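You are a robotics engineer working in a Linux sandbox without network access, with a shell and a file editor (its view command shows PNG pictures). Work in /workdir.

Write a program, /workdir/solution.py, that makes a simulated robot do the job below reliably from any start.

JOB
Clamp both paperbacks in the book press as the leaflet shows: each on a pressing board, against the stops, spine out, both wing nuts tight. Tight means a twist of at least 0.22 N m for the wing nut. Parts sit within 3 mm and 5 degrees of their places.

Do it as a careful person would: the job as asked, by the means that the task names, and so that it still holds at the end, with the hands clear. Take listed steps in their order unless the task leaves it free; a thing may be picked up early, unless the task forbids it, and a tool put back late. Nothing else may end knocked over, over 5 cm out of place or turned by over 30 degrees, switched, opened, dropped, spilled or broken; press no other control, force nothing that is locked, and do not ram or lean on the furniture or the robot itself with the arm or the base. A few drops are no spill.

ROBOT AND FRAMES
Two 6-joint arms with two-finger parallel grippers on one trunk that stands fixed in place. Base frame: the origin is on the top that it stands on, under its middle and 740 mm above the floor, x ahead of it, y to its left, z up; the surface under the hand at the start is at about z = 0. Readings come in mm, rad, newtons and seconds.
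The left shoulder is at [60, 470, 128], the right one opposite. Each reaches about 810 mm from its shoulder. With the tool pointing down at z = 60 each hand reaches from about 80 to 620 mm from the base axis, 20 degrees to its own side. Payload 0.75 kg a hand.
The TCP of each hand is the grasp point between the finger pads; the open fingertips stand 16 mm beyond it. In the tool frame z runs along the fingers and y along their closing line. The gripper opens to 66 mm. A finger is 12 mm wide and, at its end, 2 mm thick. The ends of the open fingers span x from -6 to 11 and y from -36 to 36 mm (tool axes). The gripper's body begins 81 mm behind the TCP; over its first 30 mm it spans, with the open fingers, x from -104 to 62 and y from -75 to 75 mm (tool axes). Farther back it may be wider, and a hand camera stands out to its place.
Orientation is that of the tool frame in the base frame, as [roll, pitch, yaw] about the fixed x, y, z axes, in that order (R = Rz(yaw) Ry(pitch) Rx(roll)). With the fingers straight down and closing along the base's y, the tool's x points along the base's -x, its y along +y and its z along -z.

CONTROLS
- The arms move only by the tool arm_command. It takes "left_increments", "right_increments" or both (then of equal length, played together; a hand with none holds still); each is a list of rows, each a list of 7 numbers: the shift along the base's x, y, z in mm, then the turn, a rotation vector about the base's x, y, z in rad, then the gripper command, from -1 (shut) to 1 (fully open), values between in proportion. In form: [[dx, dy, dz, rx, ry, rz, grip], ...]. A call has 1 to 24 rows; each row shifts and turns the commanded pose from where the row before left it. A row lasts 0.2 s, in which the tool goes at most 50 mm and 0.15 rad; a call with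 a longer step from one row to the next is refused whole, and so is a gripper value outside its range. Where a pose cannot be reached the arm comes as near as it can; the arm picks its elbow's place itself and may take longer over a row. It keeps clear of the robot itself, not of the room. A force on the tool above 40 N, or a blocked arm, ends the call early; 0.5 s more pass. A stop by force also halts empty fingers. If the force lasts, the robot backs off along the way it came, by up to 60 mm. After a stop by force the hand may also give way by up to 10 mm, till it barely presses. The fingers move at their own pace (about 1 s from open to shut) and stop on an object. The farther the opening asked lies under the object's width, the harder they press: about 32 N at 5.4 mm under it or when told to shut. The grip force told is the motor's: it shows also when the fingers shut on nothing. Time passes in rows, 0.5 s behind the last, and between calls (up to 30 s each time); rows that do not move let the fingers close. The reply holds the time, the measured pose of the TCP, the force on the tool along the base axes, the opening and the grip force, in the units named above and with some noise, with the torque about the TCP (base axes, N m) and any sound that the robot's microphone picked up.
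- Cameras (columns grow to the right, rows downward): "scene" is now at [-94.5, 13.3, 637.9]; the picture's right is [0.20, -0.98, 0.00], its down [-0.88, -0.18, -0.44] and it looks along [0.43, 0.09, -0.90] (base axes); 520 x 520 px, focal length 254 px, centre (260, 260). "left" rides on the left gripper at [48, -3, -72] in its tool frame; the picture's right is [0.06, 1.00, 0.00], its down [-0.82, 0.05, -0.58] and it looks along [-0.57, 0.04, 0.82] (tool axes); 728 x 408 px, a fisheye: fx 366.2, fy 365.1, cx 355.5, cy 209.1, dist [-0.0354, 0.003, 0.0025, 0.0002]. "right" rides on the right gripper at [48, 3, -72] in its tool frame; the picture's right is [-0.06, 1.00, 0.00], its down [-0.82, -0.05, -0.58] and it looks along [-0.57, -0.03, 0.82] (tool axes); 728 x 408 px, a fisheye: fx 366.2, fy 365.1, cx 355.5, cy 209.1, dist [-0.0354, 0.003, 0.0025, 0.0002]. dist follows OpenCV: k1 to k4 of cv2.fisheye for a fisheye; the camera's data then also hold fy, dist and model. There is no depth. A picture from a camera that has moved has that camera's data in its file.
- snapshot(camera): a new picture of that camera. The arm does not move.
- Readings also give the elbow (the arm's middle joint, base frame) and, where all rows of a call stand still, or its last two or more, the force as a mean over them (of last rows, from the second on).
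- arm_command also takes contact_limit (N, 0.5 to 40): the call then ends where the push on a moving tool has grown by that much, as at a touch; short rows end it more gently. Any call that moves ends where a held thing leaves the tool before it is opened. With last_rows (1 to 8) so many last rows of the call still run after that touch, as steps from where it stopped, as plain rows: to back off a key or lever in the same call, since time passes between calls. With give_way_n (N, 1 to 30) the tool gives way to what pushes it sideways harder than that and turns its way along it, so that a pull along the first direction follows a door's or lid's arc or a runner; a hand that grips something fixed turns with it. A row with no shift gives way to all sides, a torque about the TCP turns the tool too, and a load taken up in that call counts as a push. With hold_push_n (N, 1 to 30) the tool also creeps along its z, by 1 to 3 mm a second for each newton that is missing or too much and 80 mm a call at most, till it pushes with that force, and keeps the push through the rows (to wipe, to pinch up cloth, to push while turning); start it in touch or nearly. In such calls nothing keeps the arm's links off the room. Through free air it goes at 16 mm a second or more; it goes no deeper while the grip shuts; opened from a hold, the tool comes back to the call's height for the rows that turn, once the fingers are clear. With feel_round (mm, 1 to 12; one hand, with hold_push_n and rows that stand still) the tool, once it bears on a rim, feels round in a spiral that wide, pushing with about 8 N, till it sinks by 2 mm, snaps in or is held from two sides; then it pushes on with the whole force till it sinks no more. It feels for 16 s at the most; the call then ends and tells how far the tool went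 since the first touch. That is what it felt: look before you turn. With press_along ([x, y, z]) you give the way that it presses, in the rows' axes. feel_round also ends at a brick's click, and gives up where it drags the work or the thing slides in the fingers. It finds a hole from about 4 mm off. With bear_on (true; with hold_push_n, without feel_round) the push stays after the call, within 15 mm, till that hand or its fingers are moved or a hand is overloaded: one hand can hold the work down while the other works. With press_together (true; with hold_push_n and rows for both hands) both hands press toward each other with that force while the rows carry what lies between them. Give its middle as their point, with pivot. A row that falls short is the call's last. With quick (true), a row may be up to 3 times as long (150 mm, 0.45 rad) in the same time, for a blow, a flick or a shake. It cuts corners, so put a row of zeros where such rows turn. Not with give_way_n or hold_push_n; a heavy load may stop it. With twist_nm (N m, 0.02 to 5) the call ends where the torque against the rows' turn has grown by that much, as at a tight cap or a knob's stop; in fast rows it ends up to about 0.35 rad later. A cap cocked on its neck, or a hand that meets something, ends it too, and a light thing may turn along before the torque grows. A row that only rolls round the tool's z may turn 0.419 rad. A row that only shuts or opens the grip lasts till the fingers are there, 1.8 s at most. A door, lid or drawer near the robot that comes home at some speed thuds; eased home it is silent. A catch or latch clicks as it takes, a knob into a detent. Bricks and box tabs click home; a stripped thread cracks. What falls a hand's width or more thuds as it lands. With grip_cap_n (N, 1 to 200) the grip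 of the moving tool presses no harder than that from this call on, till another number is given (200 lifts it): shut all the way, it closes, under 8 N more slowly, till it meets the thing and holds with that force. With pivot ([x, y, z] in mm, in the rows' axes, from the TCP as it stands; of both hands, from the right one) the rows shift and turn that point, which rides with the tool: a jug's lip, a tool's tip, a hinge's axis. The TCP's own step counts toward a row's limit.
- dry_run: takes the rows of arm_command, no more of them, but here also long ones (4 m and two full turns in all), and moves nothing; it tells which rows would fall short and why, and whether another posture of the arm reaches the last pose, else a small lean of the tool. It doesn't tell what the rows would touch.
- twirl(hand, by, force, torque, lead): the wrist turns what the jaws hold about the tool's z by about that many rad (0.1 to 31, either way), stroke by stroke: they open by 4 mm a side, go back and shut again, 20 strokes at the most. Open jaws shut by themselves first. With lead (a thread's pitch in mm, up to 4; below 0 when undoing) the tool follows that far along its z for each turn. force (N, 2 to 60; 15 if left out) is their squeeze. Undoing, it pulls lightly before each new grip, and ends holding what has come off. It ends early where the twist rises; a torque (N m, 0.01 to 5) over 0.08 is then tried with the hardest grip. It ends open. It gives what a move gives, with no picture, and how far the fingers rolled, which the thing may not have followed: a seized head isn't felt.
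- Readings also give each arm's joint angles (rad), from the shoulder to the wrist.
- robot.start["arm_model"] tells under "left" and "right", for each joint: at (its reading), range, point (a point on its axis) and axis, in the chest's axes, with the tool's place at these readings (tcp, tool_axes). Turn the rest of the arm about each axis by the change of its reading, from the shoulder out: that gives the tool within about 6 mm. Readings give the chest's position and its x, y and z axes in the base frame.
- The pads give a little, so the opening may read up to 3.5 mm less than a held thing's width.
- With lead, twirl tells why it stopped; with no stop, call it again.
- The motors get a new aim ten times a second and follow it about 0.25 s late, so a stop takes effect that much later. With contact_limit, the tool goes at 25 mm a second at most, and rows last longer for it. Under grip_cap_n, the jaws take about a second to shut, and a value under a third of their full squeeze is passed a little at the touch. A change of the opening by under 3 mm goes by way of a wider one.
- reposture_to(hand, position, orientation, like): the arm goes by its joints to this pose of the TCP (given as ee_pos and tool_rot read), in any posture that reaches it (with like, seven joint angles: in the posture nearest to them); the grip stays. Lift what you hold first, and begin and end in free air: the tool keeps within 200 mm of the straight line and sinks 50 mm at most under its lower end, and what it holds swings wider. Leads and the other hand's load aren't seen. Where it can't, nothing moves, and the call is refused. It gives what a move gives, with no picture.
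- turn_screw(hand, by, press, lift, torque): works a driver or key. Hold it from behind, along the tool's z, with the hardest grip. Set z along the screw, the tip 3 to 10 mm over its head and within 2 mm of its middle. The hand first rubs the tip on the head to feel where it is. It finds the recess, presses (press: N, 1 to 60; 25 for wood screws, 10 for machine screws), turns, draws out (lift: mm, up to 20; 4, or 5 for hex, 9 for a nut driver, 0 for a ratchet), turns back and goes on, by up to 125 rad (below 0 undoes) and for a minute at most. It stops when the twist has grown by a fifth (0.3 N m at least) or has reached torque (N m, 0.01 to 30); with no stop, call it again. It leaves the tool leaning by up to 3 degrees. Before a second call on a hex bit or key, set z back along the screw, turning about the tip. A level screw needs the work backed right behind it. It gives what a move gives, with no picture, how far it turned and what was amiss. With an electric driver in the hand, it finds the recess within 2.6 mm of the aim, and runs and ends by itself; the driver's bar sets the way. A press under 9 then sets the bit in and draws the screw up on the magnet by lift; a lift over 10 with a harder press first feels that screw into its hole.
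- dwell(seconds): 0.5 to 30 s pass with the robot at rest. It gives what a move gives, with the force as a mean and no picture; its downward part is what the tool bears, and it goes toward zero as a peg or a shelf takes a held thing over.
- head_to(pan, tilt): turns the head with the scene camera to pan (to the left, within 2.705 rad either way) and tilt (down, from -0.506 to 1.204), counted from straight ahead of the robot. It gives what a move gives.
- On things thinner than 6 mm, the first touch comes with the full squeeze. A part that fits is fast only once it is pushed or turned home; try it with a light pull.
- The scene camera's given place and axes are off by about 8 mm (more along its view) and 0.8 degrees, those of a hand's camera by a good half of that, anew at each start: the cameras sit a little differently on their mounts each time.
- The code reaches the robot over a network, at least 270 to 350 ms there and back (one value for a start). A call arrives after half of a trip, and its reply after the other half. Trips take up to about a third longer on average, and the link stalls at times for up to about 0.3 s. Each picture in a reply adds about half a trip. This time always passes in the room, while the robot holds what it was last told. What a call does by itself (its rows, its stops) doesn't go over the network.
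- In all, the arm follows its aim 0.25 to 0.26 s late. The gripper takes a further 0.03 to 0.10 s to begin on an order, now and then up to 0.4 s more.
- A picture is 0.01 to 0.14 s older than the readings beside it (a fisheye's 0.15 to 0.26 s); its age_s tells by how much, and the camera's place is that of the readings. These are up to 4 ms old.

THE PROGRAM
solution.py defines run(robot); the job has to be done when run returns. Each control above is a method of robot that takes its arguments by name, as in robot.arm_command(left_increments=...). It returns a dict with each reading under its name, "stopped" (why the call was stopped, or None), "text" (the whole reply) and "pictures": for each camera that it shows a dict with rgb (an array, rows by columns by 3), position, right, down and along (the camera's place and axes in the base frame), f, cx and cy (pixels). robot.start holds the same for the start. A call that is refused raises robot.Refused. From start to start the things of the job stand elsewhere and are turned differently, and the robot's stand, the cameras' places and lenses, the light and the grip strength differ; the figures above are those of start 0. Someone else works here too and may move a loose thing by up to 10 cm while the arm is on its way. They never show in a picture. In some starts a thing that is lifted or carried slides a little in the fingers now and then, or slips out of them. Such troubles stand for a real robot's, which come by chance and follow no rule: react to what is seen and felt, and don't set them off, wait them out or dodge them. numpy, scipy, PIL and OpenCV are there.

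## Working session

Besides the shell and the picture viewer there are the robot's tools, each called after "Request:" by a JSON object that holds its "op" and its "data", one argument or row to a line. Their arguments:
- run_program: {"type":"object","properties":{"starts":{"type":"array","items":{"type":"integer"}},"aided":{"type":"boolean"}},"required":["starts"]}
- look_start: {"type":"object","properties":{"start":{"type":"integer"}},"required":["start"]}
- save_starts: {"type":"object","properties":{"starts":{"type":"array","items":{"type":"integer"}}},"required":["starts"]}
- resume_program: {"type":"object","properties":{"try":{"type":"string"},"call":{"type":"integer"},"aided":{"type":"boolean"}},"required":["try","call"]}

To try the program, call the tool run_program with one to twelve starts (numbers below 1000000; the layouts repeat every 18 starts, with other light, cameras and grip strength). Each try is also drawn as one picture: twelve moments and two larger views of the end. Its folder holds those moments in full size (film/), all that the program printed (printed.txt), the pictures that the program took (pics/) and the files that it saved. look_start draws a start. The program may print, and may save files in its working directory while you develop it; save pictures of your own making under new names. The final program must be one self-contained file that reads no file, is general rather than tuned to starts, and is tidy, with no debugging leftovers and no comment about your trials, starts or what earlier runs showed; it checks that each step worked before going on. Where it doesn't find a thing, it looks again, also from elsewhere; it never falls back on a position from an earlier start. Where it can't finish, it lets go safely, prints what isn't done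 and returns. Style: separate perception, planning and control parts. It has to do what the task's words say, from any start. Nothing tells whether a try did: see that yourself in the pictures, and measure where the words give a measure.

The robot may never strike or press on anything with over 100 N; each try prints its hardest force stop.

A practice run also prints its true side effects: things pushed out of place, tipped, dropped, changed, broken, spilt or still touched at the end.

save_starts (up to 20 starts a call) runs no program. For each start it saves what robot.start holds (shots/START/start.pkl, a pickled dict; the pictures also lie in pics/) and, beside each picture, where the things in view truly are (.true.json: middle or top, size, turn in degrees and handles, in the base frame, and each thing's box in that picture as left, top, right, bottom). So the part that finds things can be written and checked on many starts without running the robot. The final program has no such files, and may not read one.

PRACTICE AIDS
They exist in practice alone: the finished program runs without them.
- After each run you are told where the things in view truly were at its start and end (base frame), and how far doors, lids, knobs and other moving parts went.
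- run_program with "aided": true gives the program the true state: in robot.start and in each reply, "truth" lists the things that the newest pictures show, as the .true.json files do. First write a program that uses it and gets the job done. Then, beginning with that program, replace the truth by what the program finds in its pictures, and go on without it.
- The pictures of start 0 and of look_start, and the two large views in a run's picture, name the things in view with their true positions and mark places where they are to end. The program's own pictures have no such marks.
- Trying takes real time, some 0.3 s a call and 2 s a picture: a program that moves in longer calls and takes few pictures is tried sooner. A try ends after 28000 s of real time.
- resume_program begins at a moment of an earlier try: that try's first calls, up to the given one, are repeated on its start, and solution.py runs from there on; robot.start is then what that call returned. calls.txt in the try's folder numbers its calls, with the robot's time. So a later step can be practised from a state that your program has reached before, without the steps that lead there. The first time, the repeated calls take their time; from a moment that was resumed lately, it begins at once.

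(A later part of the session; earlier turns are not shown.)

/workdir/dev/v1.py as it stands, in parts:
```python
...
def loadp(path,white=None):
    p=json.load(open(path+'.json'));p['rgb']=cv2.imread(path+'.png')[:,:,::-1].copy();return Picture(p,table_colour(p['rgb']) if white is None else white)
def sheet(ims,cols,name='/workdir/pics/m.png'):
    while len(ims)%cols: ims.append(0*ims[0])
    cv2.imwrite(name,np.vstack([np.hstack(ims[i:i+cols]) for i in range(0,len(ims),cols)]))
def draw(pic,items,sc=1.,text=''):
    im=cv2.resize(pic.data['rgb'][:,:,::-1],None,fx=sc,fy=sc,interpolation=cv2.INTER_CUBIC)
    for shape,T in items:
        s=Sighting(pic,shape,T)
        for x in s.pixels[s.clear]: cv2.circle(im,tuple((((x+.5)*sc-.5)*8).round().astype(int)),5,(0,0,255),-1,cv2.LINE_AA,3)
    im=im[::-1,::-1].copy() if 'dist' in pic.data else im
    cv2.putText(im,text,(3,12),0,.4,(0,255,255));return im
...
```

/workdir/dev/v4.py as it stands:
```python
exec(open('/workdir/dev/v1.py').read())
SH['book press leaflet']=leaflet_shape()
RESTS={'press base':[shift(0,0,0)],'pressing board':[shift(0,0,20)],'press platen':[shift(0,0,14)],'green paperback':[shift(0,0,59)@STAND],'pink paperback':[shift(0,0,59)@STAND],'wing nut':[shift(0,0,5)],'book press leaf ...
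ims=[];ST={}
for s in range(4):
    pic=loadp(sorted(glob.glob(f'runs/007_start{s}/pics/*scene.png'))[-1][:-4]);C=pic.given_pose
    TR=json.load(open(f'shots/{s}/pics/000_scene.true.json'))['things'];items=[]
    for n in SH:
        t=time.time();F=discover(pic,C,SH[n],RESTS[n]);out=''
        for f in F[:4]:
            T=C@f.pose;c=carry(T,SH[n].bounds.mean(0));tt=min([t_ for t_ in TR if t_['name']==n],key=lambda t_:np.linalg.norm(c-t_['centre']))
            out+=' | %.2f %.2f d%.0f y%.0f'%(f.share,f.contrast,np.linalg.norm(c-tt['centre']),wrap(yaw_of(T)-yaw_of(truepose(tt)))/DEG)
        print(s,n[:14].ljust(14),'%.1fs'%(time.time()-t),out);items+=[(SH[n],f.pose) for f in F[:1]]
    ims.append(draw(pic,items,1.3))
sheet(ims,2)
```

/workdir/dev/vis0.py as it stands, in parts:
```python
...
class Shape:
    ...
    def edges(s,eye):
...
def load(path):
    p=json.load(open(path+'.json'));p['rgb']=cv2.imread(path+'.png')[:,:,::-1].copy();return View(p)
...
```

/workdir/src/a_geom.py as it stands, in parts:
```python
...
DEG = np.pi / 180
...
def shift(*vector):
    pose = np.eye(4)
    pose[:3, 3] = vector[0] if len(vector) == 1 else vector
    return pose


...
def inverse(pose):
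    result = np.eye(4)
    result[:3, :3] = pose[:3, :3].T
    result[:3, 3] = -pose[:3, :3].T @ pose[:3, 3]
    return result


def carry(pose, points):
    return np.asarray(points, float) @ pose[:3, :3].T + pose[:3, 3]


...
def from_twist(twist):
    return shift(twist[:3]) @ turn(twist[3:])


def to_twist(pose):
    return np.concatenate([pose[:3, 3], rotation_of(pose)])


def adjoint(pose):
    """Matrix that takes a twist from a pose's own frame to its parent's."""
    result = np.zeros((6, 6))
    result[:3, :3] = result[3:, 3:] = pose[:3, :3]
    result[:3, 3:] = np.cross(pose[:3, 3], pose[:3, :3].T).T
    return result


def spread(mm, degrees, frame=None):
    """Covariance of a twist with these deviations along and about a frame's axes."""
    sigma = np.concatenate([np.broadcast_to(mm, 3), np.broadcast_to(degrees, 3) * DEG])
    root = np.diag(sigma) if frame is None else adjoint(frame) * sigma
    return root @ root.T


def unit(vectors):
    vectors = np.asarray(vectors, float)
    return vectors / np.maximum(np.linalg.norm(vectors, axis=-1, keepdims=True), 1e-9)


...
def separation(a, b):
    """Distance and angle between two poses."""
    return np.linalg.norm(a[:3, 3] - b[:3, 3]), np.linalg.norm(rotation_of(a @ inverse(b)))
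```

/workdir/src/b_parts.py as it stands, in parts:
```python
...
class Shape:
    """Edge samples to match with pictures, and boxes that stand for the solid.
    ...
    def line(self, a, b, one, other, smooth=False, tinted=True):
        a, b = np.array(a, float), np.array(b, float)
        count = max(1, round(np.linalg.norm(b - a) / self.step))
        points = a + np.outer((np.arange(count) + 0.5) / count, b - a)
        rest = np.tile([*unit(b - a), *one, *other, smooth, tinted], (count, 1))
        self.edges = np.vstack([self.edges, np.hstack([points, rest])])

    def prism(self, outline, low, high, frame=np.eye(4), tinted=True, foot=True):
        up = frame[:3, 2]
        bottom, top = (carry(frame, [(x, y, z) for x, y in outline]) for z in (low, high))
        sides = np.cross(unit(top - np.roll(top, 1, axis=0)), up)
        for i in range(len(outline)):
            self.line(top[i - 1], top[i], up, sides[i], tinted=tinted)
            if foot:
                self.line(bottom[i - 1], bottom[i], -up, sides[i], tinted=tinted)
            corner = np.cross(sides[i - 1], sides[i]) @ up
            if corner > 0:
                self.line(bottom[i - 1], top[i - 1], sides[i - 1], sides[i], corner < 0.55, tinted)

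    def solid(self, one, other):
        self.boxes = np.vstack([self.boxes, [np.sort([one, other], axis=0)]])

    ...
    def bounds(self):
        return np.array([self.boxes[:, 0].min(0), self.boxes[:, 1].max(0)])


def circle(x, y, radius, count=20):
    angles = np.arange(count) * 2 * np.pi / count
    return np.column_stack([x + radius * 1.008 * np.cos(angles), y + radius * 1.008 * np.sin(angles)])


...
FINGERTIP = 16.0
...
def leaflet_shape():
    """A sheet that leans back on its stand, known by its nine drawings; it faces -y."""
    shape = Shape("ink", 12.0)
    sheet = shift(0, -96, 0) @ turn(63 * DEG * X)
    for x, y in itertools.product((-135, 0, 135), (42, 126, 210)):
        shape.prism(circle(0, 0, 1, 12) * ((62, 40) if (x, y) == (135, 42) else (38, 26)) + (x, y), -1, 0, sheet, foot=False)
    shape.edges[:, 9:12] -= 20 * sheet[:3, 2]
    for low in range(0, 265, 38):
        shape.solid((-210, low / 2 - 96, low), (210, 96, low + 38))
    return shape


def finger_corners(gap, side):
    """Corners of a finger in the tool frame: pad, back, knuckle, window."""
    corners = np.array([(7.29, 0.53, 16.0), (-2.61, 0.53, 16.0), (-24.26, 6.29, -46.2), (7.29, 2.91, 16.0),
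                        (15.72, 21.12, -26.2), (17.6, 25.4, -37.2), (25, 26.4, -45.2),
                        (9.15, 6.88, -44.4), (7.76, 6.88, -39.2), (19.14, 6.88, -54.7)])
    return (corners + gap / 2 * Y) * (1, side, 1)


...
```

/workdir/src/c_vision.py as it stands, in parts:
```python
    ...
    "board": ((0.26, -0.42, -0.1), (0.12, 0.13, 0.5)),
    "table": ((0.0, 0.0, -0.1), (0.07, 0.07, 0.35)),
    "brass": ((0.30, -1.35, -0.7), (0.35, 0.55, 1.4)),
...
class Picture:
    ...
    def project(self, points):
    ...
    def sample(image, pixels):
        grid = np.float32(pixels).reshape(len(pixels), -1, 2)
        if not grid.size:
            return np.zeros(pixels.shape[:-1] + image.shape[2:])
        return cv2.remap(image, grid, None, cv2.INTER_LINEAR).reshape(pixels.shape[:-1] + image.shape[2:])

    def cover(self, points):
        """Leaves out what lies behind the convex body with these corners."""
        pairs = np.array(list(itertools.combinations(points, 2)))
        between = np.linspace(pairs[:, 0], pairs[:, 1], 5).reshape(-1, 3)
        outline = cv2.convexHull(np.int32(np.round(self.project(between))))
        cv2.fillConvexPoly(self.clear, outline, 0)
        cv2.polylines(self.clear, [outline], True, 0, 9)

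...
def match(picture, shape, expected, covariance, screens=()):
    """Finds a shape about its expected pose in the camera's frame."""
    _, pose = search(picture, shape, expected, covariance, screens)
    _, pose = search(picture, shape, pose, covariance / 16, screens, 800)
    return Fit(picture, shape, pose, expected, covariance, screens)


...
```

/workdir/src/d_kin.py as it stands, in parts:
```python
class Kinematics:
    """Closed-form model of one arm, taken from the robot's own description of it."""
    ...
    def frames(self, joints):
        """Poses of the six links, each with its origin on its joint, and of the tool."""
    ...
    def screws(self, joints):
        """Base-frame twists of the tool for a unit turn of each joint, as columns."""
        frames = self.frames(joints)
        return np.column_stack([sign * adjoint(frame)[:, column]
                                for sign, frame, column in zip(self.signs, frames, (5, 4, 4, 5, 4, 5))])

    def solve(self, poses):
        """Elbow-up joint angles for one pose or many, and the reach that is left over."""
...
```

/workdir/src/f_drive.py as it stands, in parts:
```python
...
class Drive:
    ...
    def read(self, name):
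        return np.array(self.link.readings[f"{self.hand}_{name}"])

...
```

```bash
cd /workdir; python - <<'E'
s=open('src/c_vision.py').read()
s=s.replace('''        grid = np.float32(pixels).reshape(len(pixels), -1, 2)
        if not grid.size:
            return np.zeros(pixels.shape[:-1] + image.shape[2:])
        return cv2.remap(image, grid, None, cv2.INTER_LINEAR).reshape(pixels.shape[:-1] + image.shape[2:])
''','''        layout = pixels.shape[:-1] + image.shape[2:]
        if not pixels.size:
            return np.zeros(layout)
        return cv2.remap(image, np.float32(pixels).reshape(len(pixels), -1, 2), None, cv2.INTER_LINEAR).reshape(layout)
''')
open('src/c_vision.py','w').write(s)
s=open('src/b_parts.py').read()
s=s.replace('''    for x, y in itertools.product((-135, 0, 135), (42, 126, 210)):
        shape.prism(circle(0, 0, 1, 12) * ((62, 40) if (x, y) == (135, 42) else (38, 26)) + (x, y), -1, 0, sheet, foot=False)
    shape.edges[:, 9:12] -= 20 * sheet[:3, 2]
    for low in range(0, 265, 38):
        shape.solid((-210, low / 2 - 96, low), (210, 96, low + 38))
''','''    face = sheet[:3, 2]
    for x, y in itertools.product((-135, 0, 135), (42, 126, 210)):
        patch = circle(0, 0, 1, 12) * ((66, 42) if (x, y) == (135, 42) else (38, 26)) + (x, y)
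        rim = carry(sheet, np.column_stack([patch, np.zeros(12)]))
        for a, b in zip(np.roll(rim, 1, axis=0), rim):
            shape.line(a, b, face, 0.1 * np.cross(unit(b - a), face) - face)
    for low in range(0, 265, 38):
        shape.solid((-210, low / 2 - 76, low), (210, 96, low + 38))
''')
open('src/b_parts.py','w').write(s)
E
python dev/v4.py
```

```text
0 press base     1.1s  | 0.96 0.40 d9 y0 | 0.64 0.26 d18 y-179 | 0.43 0.15 d37 y42 | 0.35 0.15 d50 y-56
0 pressing board 0.7s  | 0.91 0.78 d10 y0 | 0.92 0.76 d10 y0 | 0.87 0.80 d11 y-1 | 0.92 0.75 d9 y179
0 press platen   0.7s  | 0.95 0.31 d10 y-180 | 0.96 0.31 d9 y0 | 0.31 0.19 d314 y-55 | 0.62 0.09 d358 y-12
0 green paperbac 0.4s  | 0.95 0.34 d6 y-0 | 0.95 0.34 d6 y180 | 0.78 0.17 d21 y-163 | 0.75 0.16 d21 y16
0 pink paperback 0.6s  | 0.98 0.36 d8 y0 | 0.98 0.36 d7 y-179 | 0.56 0.15 d40 y37 | 0.55 0.14 d35 y-147
0 wing nut       0.8s  | 0.93 0.46 d9 y-173 | 0.92 0.46 d10 y5 | 0.94 0.43 d8 y-3 | 0.54 0.24 d1004 y131
0 book press lea 0.6s  | 0.73 0.40 d12 y7 | 0.63 0.21 d172 y-58 | 0.51 0.24 d135 y-2 | 0.50 0.17 d97 y-44
1 press base     0.9s  | 0.94 0.46 d10 y1 | 0.52 0.25 d24 y-179 | 0.37 0.17 d70 y142 | 0.55 0.11 d266 y102
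1 pressing board 0.6s  | 0.99 0.80 d12 y-179 | 0.99 0.80 d11 y1 | 0.98 0.79 d2 y-179 | 0.94 0.77 d7 y-179
1 press platen   0.6s  | 0.95 0.55 d19 y-180 | 0.96 0.53 d17 y0 | 0.96 0.52 d16 y0 | 0.92 0.53 d18 y1
1 green paperbac 0.4s  | 0.96 0.35 d16 y0 | 0.96 0.34 d21 y-179 | 0.95 0.34 d14 y-180 | 0.92 0.24 d34 y-177
1 pink paperback 0.5s  | 0.97 0.35 d21 y1 | 0.96 0.35 d16 y-179 | 0.95 0.34 d13 y1 | 0.51 0.13 d78 y129
1 wing nut       0.7s  | 0.95 0.51 d23 y177 | 0.93 0.51 d21 y-1 | 0.93 0.50 d13 y1 | 0.92 0.50 d16 y-180
1 book press lea 0.9s  | 0.51 0.28 d131 y2 | 0.63 0.19 d148 y82 | 0.59 0.17 d145 y-42 | 0.50 0.18 d263 y-80
2 press base     1.0s  | 0.95 0.46 d21 y0 | 0.63 0.42 d15 y-180 | 0.38 0.17 d51 y141 | 0.44 0.10 d336 y92
2 pressing board 0.7s  | 0.92 0.81 d25 y180 | 0.92 0.79 d24 y0 | 0.92 0.80 d24 y180 | 0.92 0.79 d23 y-1
2 press platen   0.7s  | 0.88 0.26 d21 y1 | 0.87 0.25 d20 y-180 | 0.40 0.31 d400 y98 | 0.75 0.15 d473 y175
2 green paperbac 0.4s  | 0.97 0.36 d23 y-180 | 0.95 0.37 d30 y0 | 0.93 0.34 d47 y1 | 0.72 0.37 d104 y179
2 pink paperback 0.5s  | 0.91 0.32 d23 y0 | 0.90 0.32 d24 y-180 | 0.88 0.31 d23 y-180 | 0.46 0.32 d105 y180
2 wing nut       0.8s  | 0.95 0.31 d29 y-7 | 0.94 0.30 d25 y177 | 0.93 0.30 d28 y-4 | 0.90 0.24 d26 y167
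2 book press lea 0.9s  | 1.00 0.65 d379 y-77 | 0.60 0.22 d158 y-40 | 0.60 0.21 d167 y82 | 0.54 0.17 d245 y-72
3 press base     0.9s  | 0.96 0.53 d16 y1 | 0.65 0.37 d3 y-179 | 0.41 0.15 d52 y-143 | 0.41 0.15 d20 y-114
3 pressing board 0.8s  | 0.94 0.81 d16 y-179 | 0.93 0.81 d18 y1 | 0.88 0.80 d19 y-179 | 0.85 0.79 d18 y0
3 press platen   0.7s  | 0.97 0.48 d17 y-179 | 0.95 0.48 d19 y-179 | 0.96 0.47 d17 y1 | 0.50 0.20 d50 y166
3 green paperbac 0.4s  | 0.95 0.40 d17 y-180 | 0.92 0.40 d17 y-179 | 0.93 0.38 d17 y1 | 0.90 0.35 d18 y-178
3 pink paperback 0.5s  | 0.96 0.40 d16 y1 | 0.99 0.38 d17 y-179 | 0.96 0.39 d17 y1 | 0.96 0.38 d16 y-179
3 wing nut       0.7s  | 0.96 0.38 d19 y-178 | 0.94 0.38 d17 y176 | 0.97 0.37 d17 y2 | 0.84 0.30 d18 y-20
3 book press lea 0.7s  | 0.72 0.52 d36 y3 | 0.49 0.35 d118 y-2 | 0.66 0.22 d167 y-52 | 0.56 0.23 d233 y-67
```

View /workdir/pics/m.png

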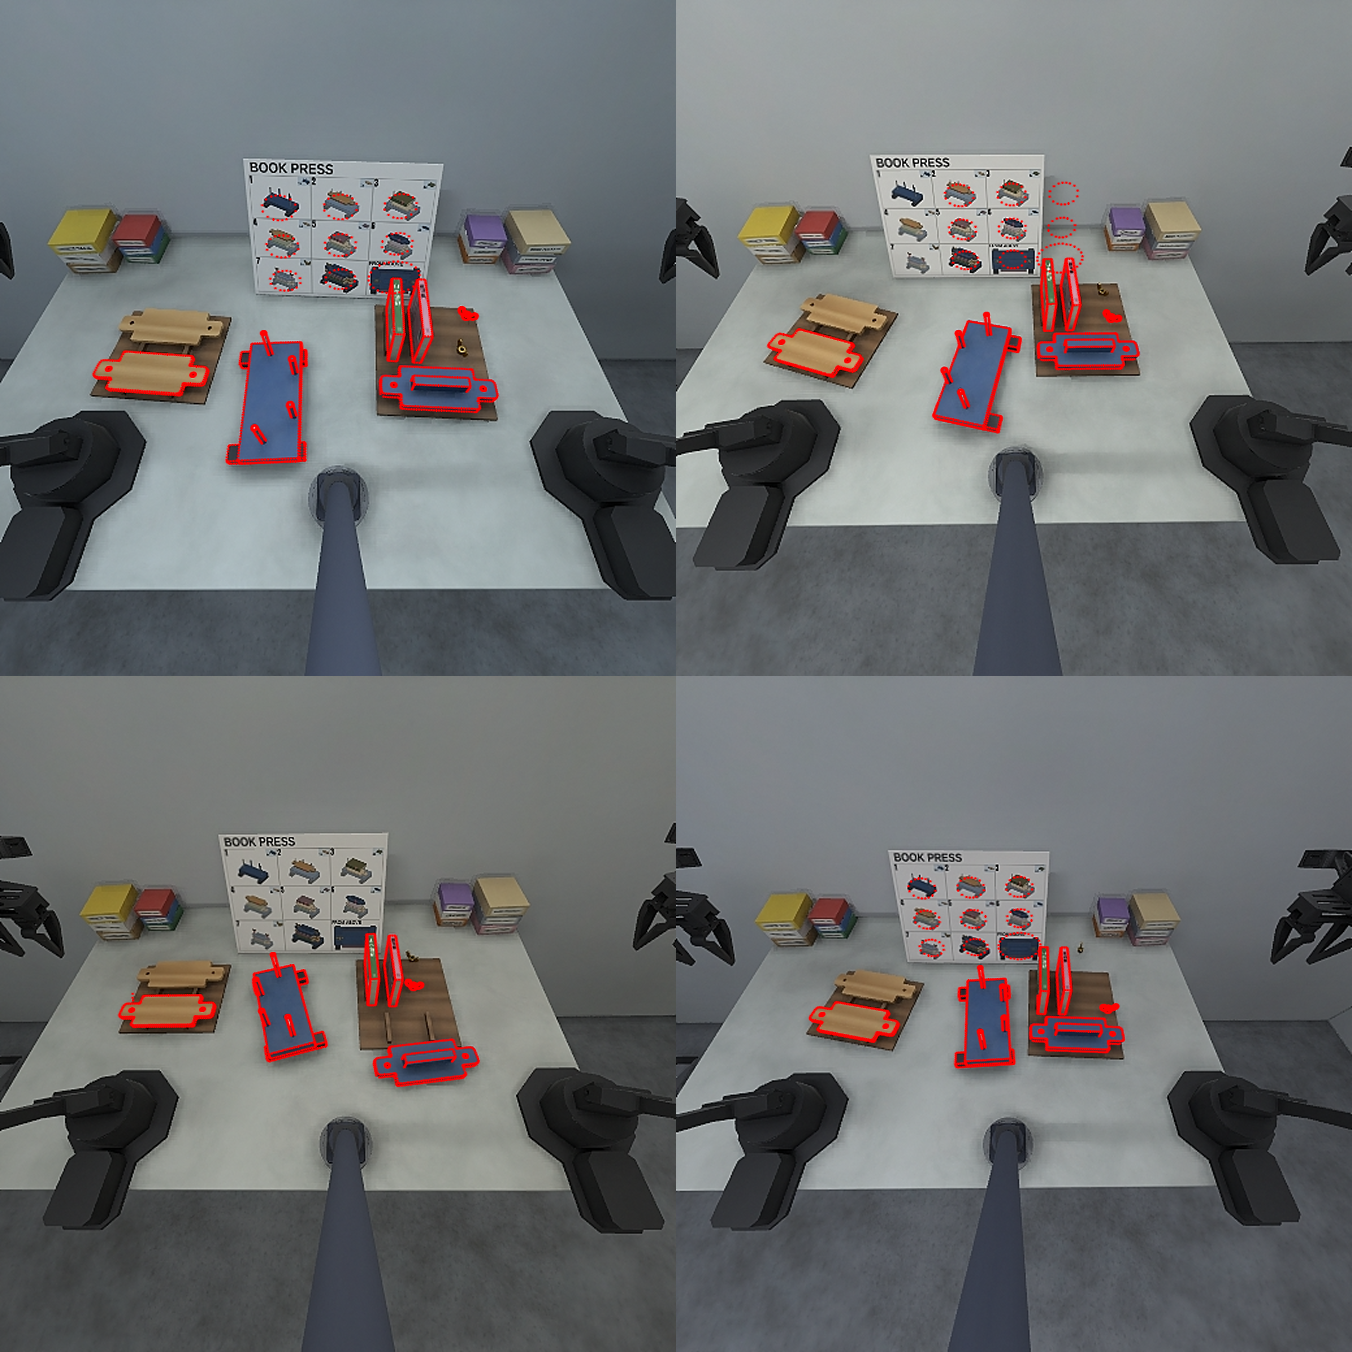

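```bash
cd /workdir; python - <<'E'
s=open('src/b_parts.py').read()
s=s[:s.index('def finger_corners(')]
s=s.replace('''    def prism(self''','''    def border(self, a, b, face, outward, tinted=True):
        """An edge that is an outline from wherever the face is seen."""
        self.line(a, b, face, 0.1 * np.asarray(outward) - face, tinted=tinted)

    def prism(self''')
s=s.replace("shape.line(a, b, face, 0.1 * np.cross(unit(b - a), face) - face)","shape.border(a, b, face, np.cross(unit(b - a), face))")
s+='''MOUNTS = {"left": from_twist([47.3, -2.8, -71.1, -0.4901, -0.4617, 1.4598]),
          "right": from_twist([47.6, 2.9, -72.1, -0.4691, -0.4980, 1.5748])}
FINGER = np.array([(7.29, 0.53, 16.0), (-2.61, 0.53, 16.0), (-24.26, 6.29, -46.2), (7.29, 2.91, 16.0),
                   (15.72, 21.12, -26.2), (17.6, 25.4, -37.2), (25, 26.4, -45.2), (22, 6.3, -60), (-30, 7, -75)])
KNUCKLE = np.array([(25, 26.4, -45.2), (14, 46, -45), (-8, 52, -45), (-30, 45, -50), (-35, 40, -75), (25, 40, -70),
                    (-30, 7, -75), (22, 6.3, -60)])


def on_finger(points, gap, side):
    return (np.asarray(points) + gap / 2 * Y) * (1, side, 1)


def fingers_shape(gap):
    """The outline of the fingers as the hand's own camera sees it, in the tool frame."""
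    shape = Shape("finger", 2.0)
    for side in (-1, 1):
        corners = on_finger(FINGER, gap, side)
        for a, b, outward in ((0, 1, Z), (1, 2, -side * Y), (0, 3, Z), (3, 4, side * Y), (4, 5, side * Y)):
            shape.border(corners[a], corners[b], unit(MOUNTS["left"][:3, 3] - corners[a]), outward)
        window = on_finger([(7.76, 6.88, -39.2), (9.15, 6.88, -44.4), (19.14, 6.88, -54.7)], gap, side)
        for a, b in zip(window, window[1:]):
            shape.border(a, b, unit(MOUNTS["left"][:3, 3] - a), Z, tinted=False)
    return shape


@functools.cache
def hand_shape(gap):
    """The room that a hand takes, in the tool frame."""
    shape = Shape()
    steps = (16, 10, 2, -8, -20, -36, -81)
    for side, (front, back) in itertools.product((-1, 1), zip(steps, steps[1:])):
        depth = min(FINGERTIP - back, 60)
        shape.solid(*on_finger([(-3 - 0.35 * depth, 0, back), (7.5 + 0.2 * depth, 3 + 0.44 * depth, front)], gap, side))
    shape.solid((-35, -75, -111), (30, 75, -81))
    shape.solid((-104, -30, -150), (62, 30, -81))
    shape.solid((34, -22, -81), (62, 22, -62))
    shape.solid((-36, -36, -235), (36, 36, -111))
    return shape


def forearm_shape(length):
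    shape = Shape()
    shape.solid((-32, -36, -30), (32, 36, length + 20))
    return shape


def mast_shape():
    shape = Shape()
    shape.solid((-46, -46, 0), (46, 46, 45))
    shape.solid((-40, -24, 45), (24, 24, 720))
    return shape


'''
open('src/b_parts.py','w').write(s)
s=open('src/c_vision.py').read()
s=s.replace('''    "table": (''','''    "finger": ((0.0, 0.05, -2.2), (0.3, 0.3, 0.9)),\n    "table": (''')
open('src/c_vision.py','w').write(s)
E
cat > src/e_world.py <<'E'
# ============================================================================
# Perception: one estimate of the things and of the arms' and cameras' errors
# ============================================================================

class Thing:
    """Something on the table, with the poses that it may rest in."""

    def __init__(self, name, shape, rests):
        self.name, self.shape, self.rests = name, shape, rests


class World:
    """A Kalman filter over poses. Each error is a twist in the frame of its own pose.

    A hand's true pose is that of its joint readings plus constant offsets, moved by
    a slack that changes as the arm moves. A held thing's pose is kept in the tool frame.
    """

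    SLACK = spread(1.2, 0.3)
    PICTURE = spread(0.15, 0.12)

    def __init__(self, drives):
        self.drives, self.values, self.slots, self.covariance = drives, {}, {}, np.zeros((0, 0))
        self.holder, self.last = {}, {}
        self.put("scene", np.eye(4), spread((8, 8, 14), 0.9))
        for hand, drive in drives.items():
            self.put((hand, "offsets"), np.zeros(6), np.diag(np.array([0.8, 1.0, 1.2, 2.2, 2.0, 3.0]) * DEG) ** 2)
            self.put((hand, "slack"), np.eye(4), self.SLACK)
            self.put((hand, "mount"), MOUNTS[hand], spread(4.5, 0.5))
            self.last[hand] = drive.arm.tool(drive.joints)

    @property
    def things(self):
        return [key for key in self.values if isinstance(key, Thing)]

    def put(self, key, value, covariance):
        """Sets a value afresh, with no ties to the others."""
        if key not in self.slots:
            self.slots[key] = slice(len(self.covariance), len(self.covariance) + 6)
            self.covariance = np.pad(self.covariance, (0, 6))
        slot = self.slots[key]
        self.covariance[slot] = self.covariance[:, slot] = 0
        self.values[key], self.covariance[slot, slot] = value, covariance

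    def doubt(self, key, covariance):
        self.covariance[self.slots[key], self.slots[key]] += covariance

    def upright(self, thing, mm, degrees):
        """A covariance along and about the base's axes at a thing's middle, in the thing's frame."""
        pose = self.pose(thing)
        return spread(mm, degrees, inverse(pose) @ shift(carry(pose, thing.shape.bounds.mean(0))))

    def catch_up(self):
        """Lets the slack of each hand fade and renew with the way that it has gone."""
        for hand, drive in self.drives.items():
            now, key = drive.arm.tool(drive.joints), (hand, "slack")
            distance, angle = separation(now, self.last[hand])
            kept = np.exp(-distance / 120 - angle / 0.6)
            self.values[key], self.last[hand] = from_twist(kept * to_twist(self.values[key])), now
            self.covariance[self.slots[key]] *= kept
            self.covariance[:, self.slots[key]] *= kept
            self.doubt(key, (1 - kept ** 2) * self.SLACK + (distance > 0) * spread(0.25, 0.05))

    def tool(self, hand):
        self.catch_up()
        drive = self.drives[hand]
        return drive.arm.tool(drive.joints + self.values[hand, "offsets"]) @ self.values[hand, "slack"]

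    def joints_for(self, hand, poses):
        """The joint readings at which the tool truly has these poses, and the reach left over."""
        joints, spare = self.drives[hand].arm.solve(np.asarray(poses) @ inverse(self.values[hand, "slack"]))
        return joints - self.values[hand, "offsets"], spare

    def pose(self, thing):
        hand = self.holder.get(thing)
        return self.tool(hand) @ self.values[thing] if hand else self.values[thing]

    def held(self, hand):
        return next((thing for thing, holder in self.holder.items() if holder == hand), None)

    def attach(self, thing, hand, in_tool, covariance):
        self.holder[thing] = hand
        self.put(thing, in_tool, covariance)

    def lay(self, thing, pose, mm, degrees):
        self.holder.pop(thing, None)
        self.put(thing, pose, np.zeros((6, 6)))
        self.doubt(thing, self.upright(thing, mm, degrees))

    def effect(self, key, pose):
        """How the errors move a pose whose own error has this key, as base-frame twists."""
        rates = np.zeros((6, len(self.covariance)))
        rates[:, self.slots[key]] = adjoint(pose)
        return rates

    def tool_effect(self, hand):
        drive, rates = self.drives[hand], self.effect((hand, "slack"), self.tool(hand))
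        rates[:, self.slots[hand, "offsets"]] = drive.arm.screws(drive.joints + self.values[hand, "offsets"])
        return rates

    def camera(self, name, picture):
        if name == "scene":
            return picture.given_pose @ self.values[name]
        return self.tool(name) @ self.values[name, "mount"]

    def relation(self, name, picture, thing):
        """A thing's pose in a camera's frame, and how the errors move it in its own frame."""
        camera = self.camera(name, picture)
        rates = -self.effect(name, camera) if name == "scene" else -self.effect((name, "mount"), camera) - self.tool_effect(name)
        if thing is None:
            pose, rates = self.tool(name), rates + self.tool_effect(name)
        else:
            pose = self.pose(thing)
            rates = rates + self.effect(thing, pose) + (self.tool_effect(self.holder[thing]) if thing in self.holder else 0)
        return inverse(camera) @ pose, adjoint(inverse(pose)) @ rates

    def weigh(self, fit, relation):
        """The fit's pull on the errors, its gain, and how unlikely it is."""
        expected, rates = relation
        prior = rates @ self.covariance @ rates.T + self.PICTURE
        gain = np.linalg.inv(np.eye(6) + fit.information @ prior)
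        pull = gain @ (fit.information @ to_twist(inverse(expected) @ fit.pose) + fit.gradient)
        return pull, gain @ fit.information, pull @ prior @ pull

    def absorb(self, fit, name, picture, thing):
        """Takes a fit in: of a thing, or with None of the hand's own fingers."""
        total = np.zeros(len(self.covariance))
        for _ in range(3):
            expected, rates = self.relation(name, picture, thing)
            pull, gain, _ = self.weigh(fit, (expected, rates))
            step = self.covariance @ rates.T @ (pull + gain @ rates @ total) - total
            total += step
            for key, value in self.values.items():
                part = step[self.slots[key]]
                self.values[key] = value + part if value.ndim == 1 else value @ from_twist(part)
        shared = self.covariance @ rates.T
        self.covariance -= shared @ gain @ shared.T
        self.covariance = (self.covariance + self.covariance.T) / 2


E
cat > dev/v5.py <<'E'
exec(open('/workdir/dev/v1.py').read())
ims=[]
def wire(im,pic,T,shape,sc,rot=False):
    for p in pic.project(carry(T,shape.hull)): cv2.circle(im,tuple((((p+.5)*sc-.5)*8).round().astype(int)),6,(0,0,255),-1,cv2.LINE_AA,3)
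for s,h in((9,'right'),(2,'left'),(2,'right')):
    st=pickle.load(open(f'shots/{s}/start.pkl','rb'));pic=loadp(f'shots/{s}/pics/000_scene')
    k=Kinematics(st['arm_model'][h],st['chest position']);F=k.frames(np.array(st[h+'_joint angles'])[k.used]);C=inverse(pic.given_pose)
    im=cv2.resize(np.uint8(255*(pic.data['rgb'][:,:,::-1]/255)**.55),None,fx=2.4,fy=2.4,interpolation=cv2.INTER_CUBIC)
    wire(im,pic,C@F[-1],hand_shape(66),2.4);wire(im,pic,C@F[2],forearm_shape(300),2.4)
    c=(pic.project(carry(C@F[-1],[0,0,-100]))*2.4).astype(int);im=cv2.copyMakeBorder(im,300,300,300,300,0);ims.append(im[c[1]+100:c[1]+470,c[0]+80:c[0]+517])
top=np.hstack(ims);ims=[]
for f,gap in(('shots/3/pics/000_left',66),('runs/004_start0/pics/164_right',33),('runs/004_start0/pics/169_right',0)):
    pic=loadp(f);h=f.split('_')[-1];t=time.time()
    fit=match(pic,fingers_shape(gap),inverse(MOUNTS[h]),spread(4.5,.5,MOUNTS[h]));print(fit.count,fit.share,fit.contrast,to_twist(inverse(MOUNTS[h])@inverse(fit.pose))*[1,1,1,57,57,57],time.time()-t)
    im=draw(pic,[(fingers_shape(gap),fit.pose)],.6)
    for side in(-1,1):
        for P in(FINGER,KNUCKLE): pic.cover(carry(fit.pose,on_finger(P,gap,side)))
    m=cv2.resize(pic.clear,im.shape[1::-1])[::-1,::-1]<.5;im[m,1]=np.minimum(im[m,1].astype(int)+70,255);ims.append(im)
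cv2.imwrite('pics/m.png',np.vstack([top,np.hstack(ims)]))
E
python dev/v5.py
```

```text
147 0.9523809523809523 0.8254696726799011 [-0.96 -6.89  2.05 -0.2   0.19  0.08] 0.12151837348937988
152 0.7828947368421053 0.7139589786529541 [ 5.46 -0.92 -1.6   0.03  0.33 -0.51] 0.15643739700317383
148 0.4797297297297297 0.3600957989692688 [ 7.19 -1.88  2.66 -0.06  0.03  0.11] 0.09757709503173828
```

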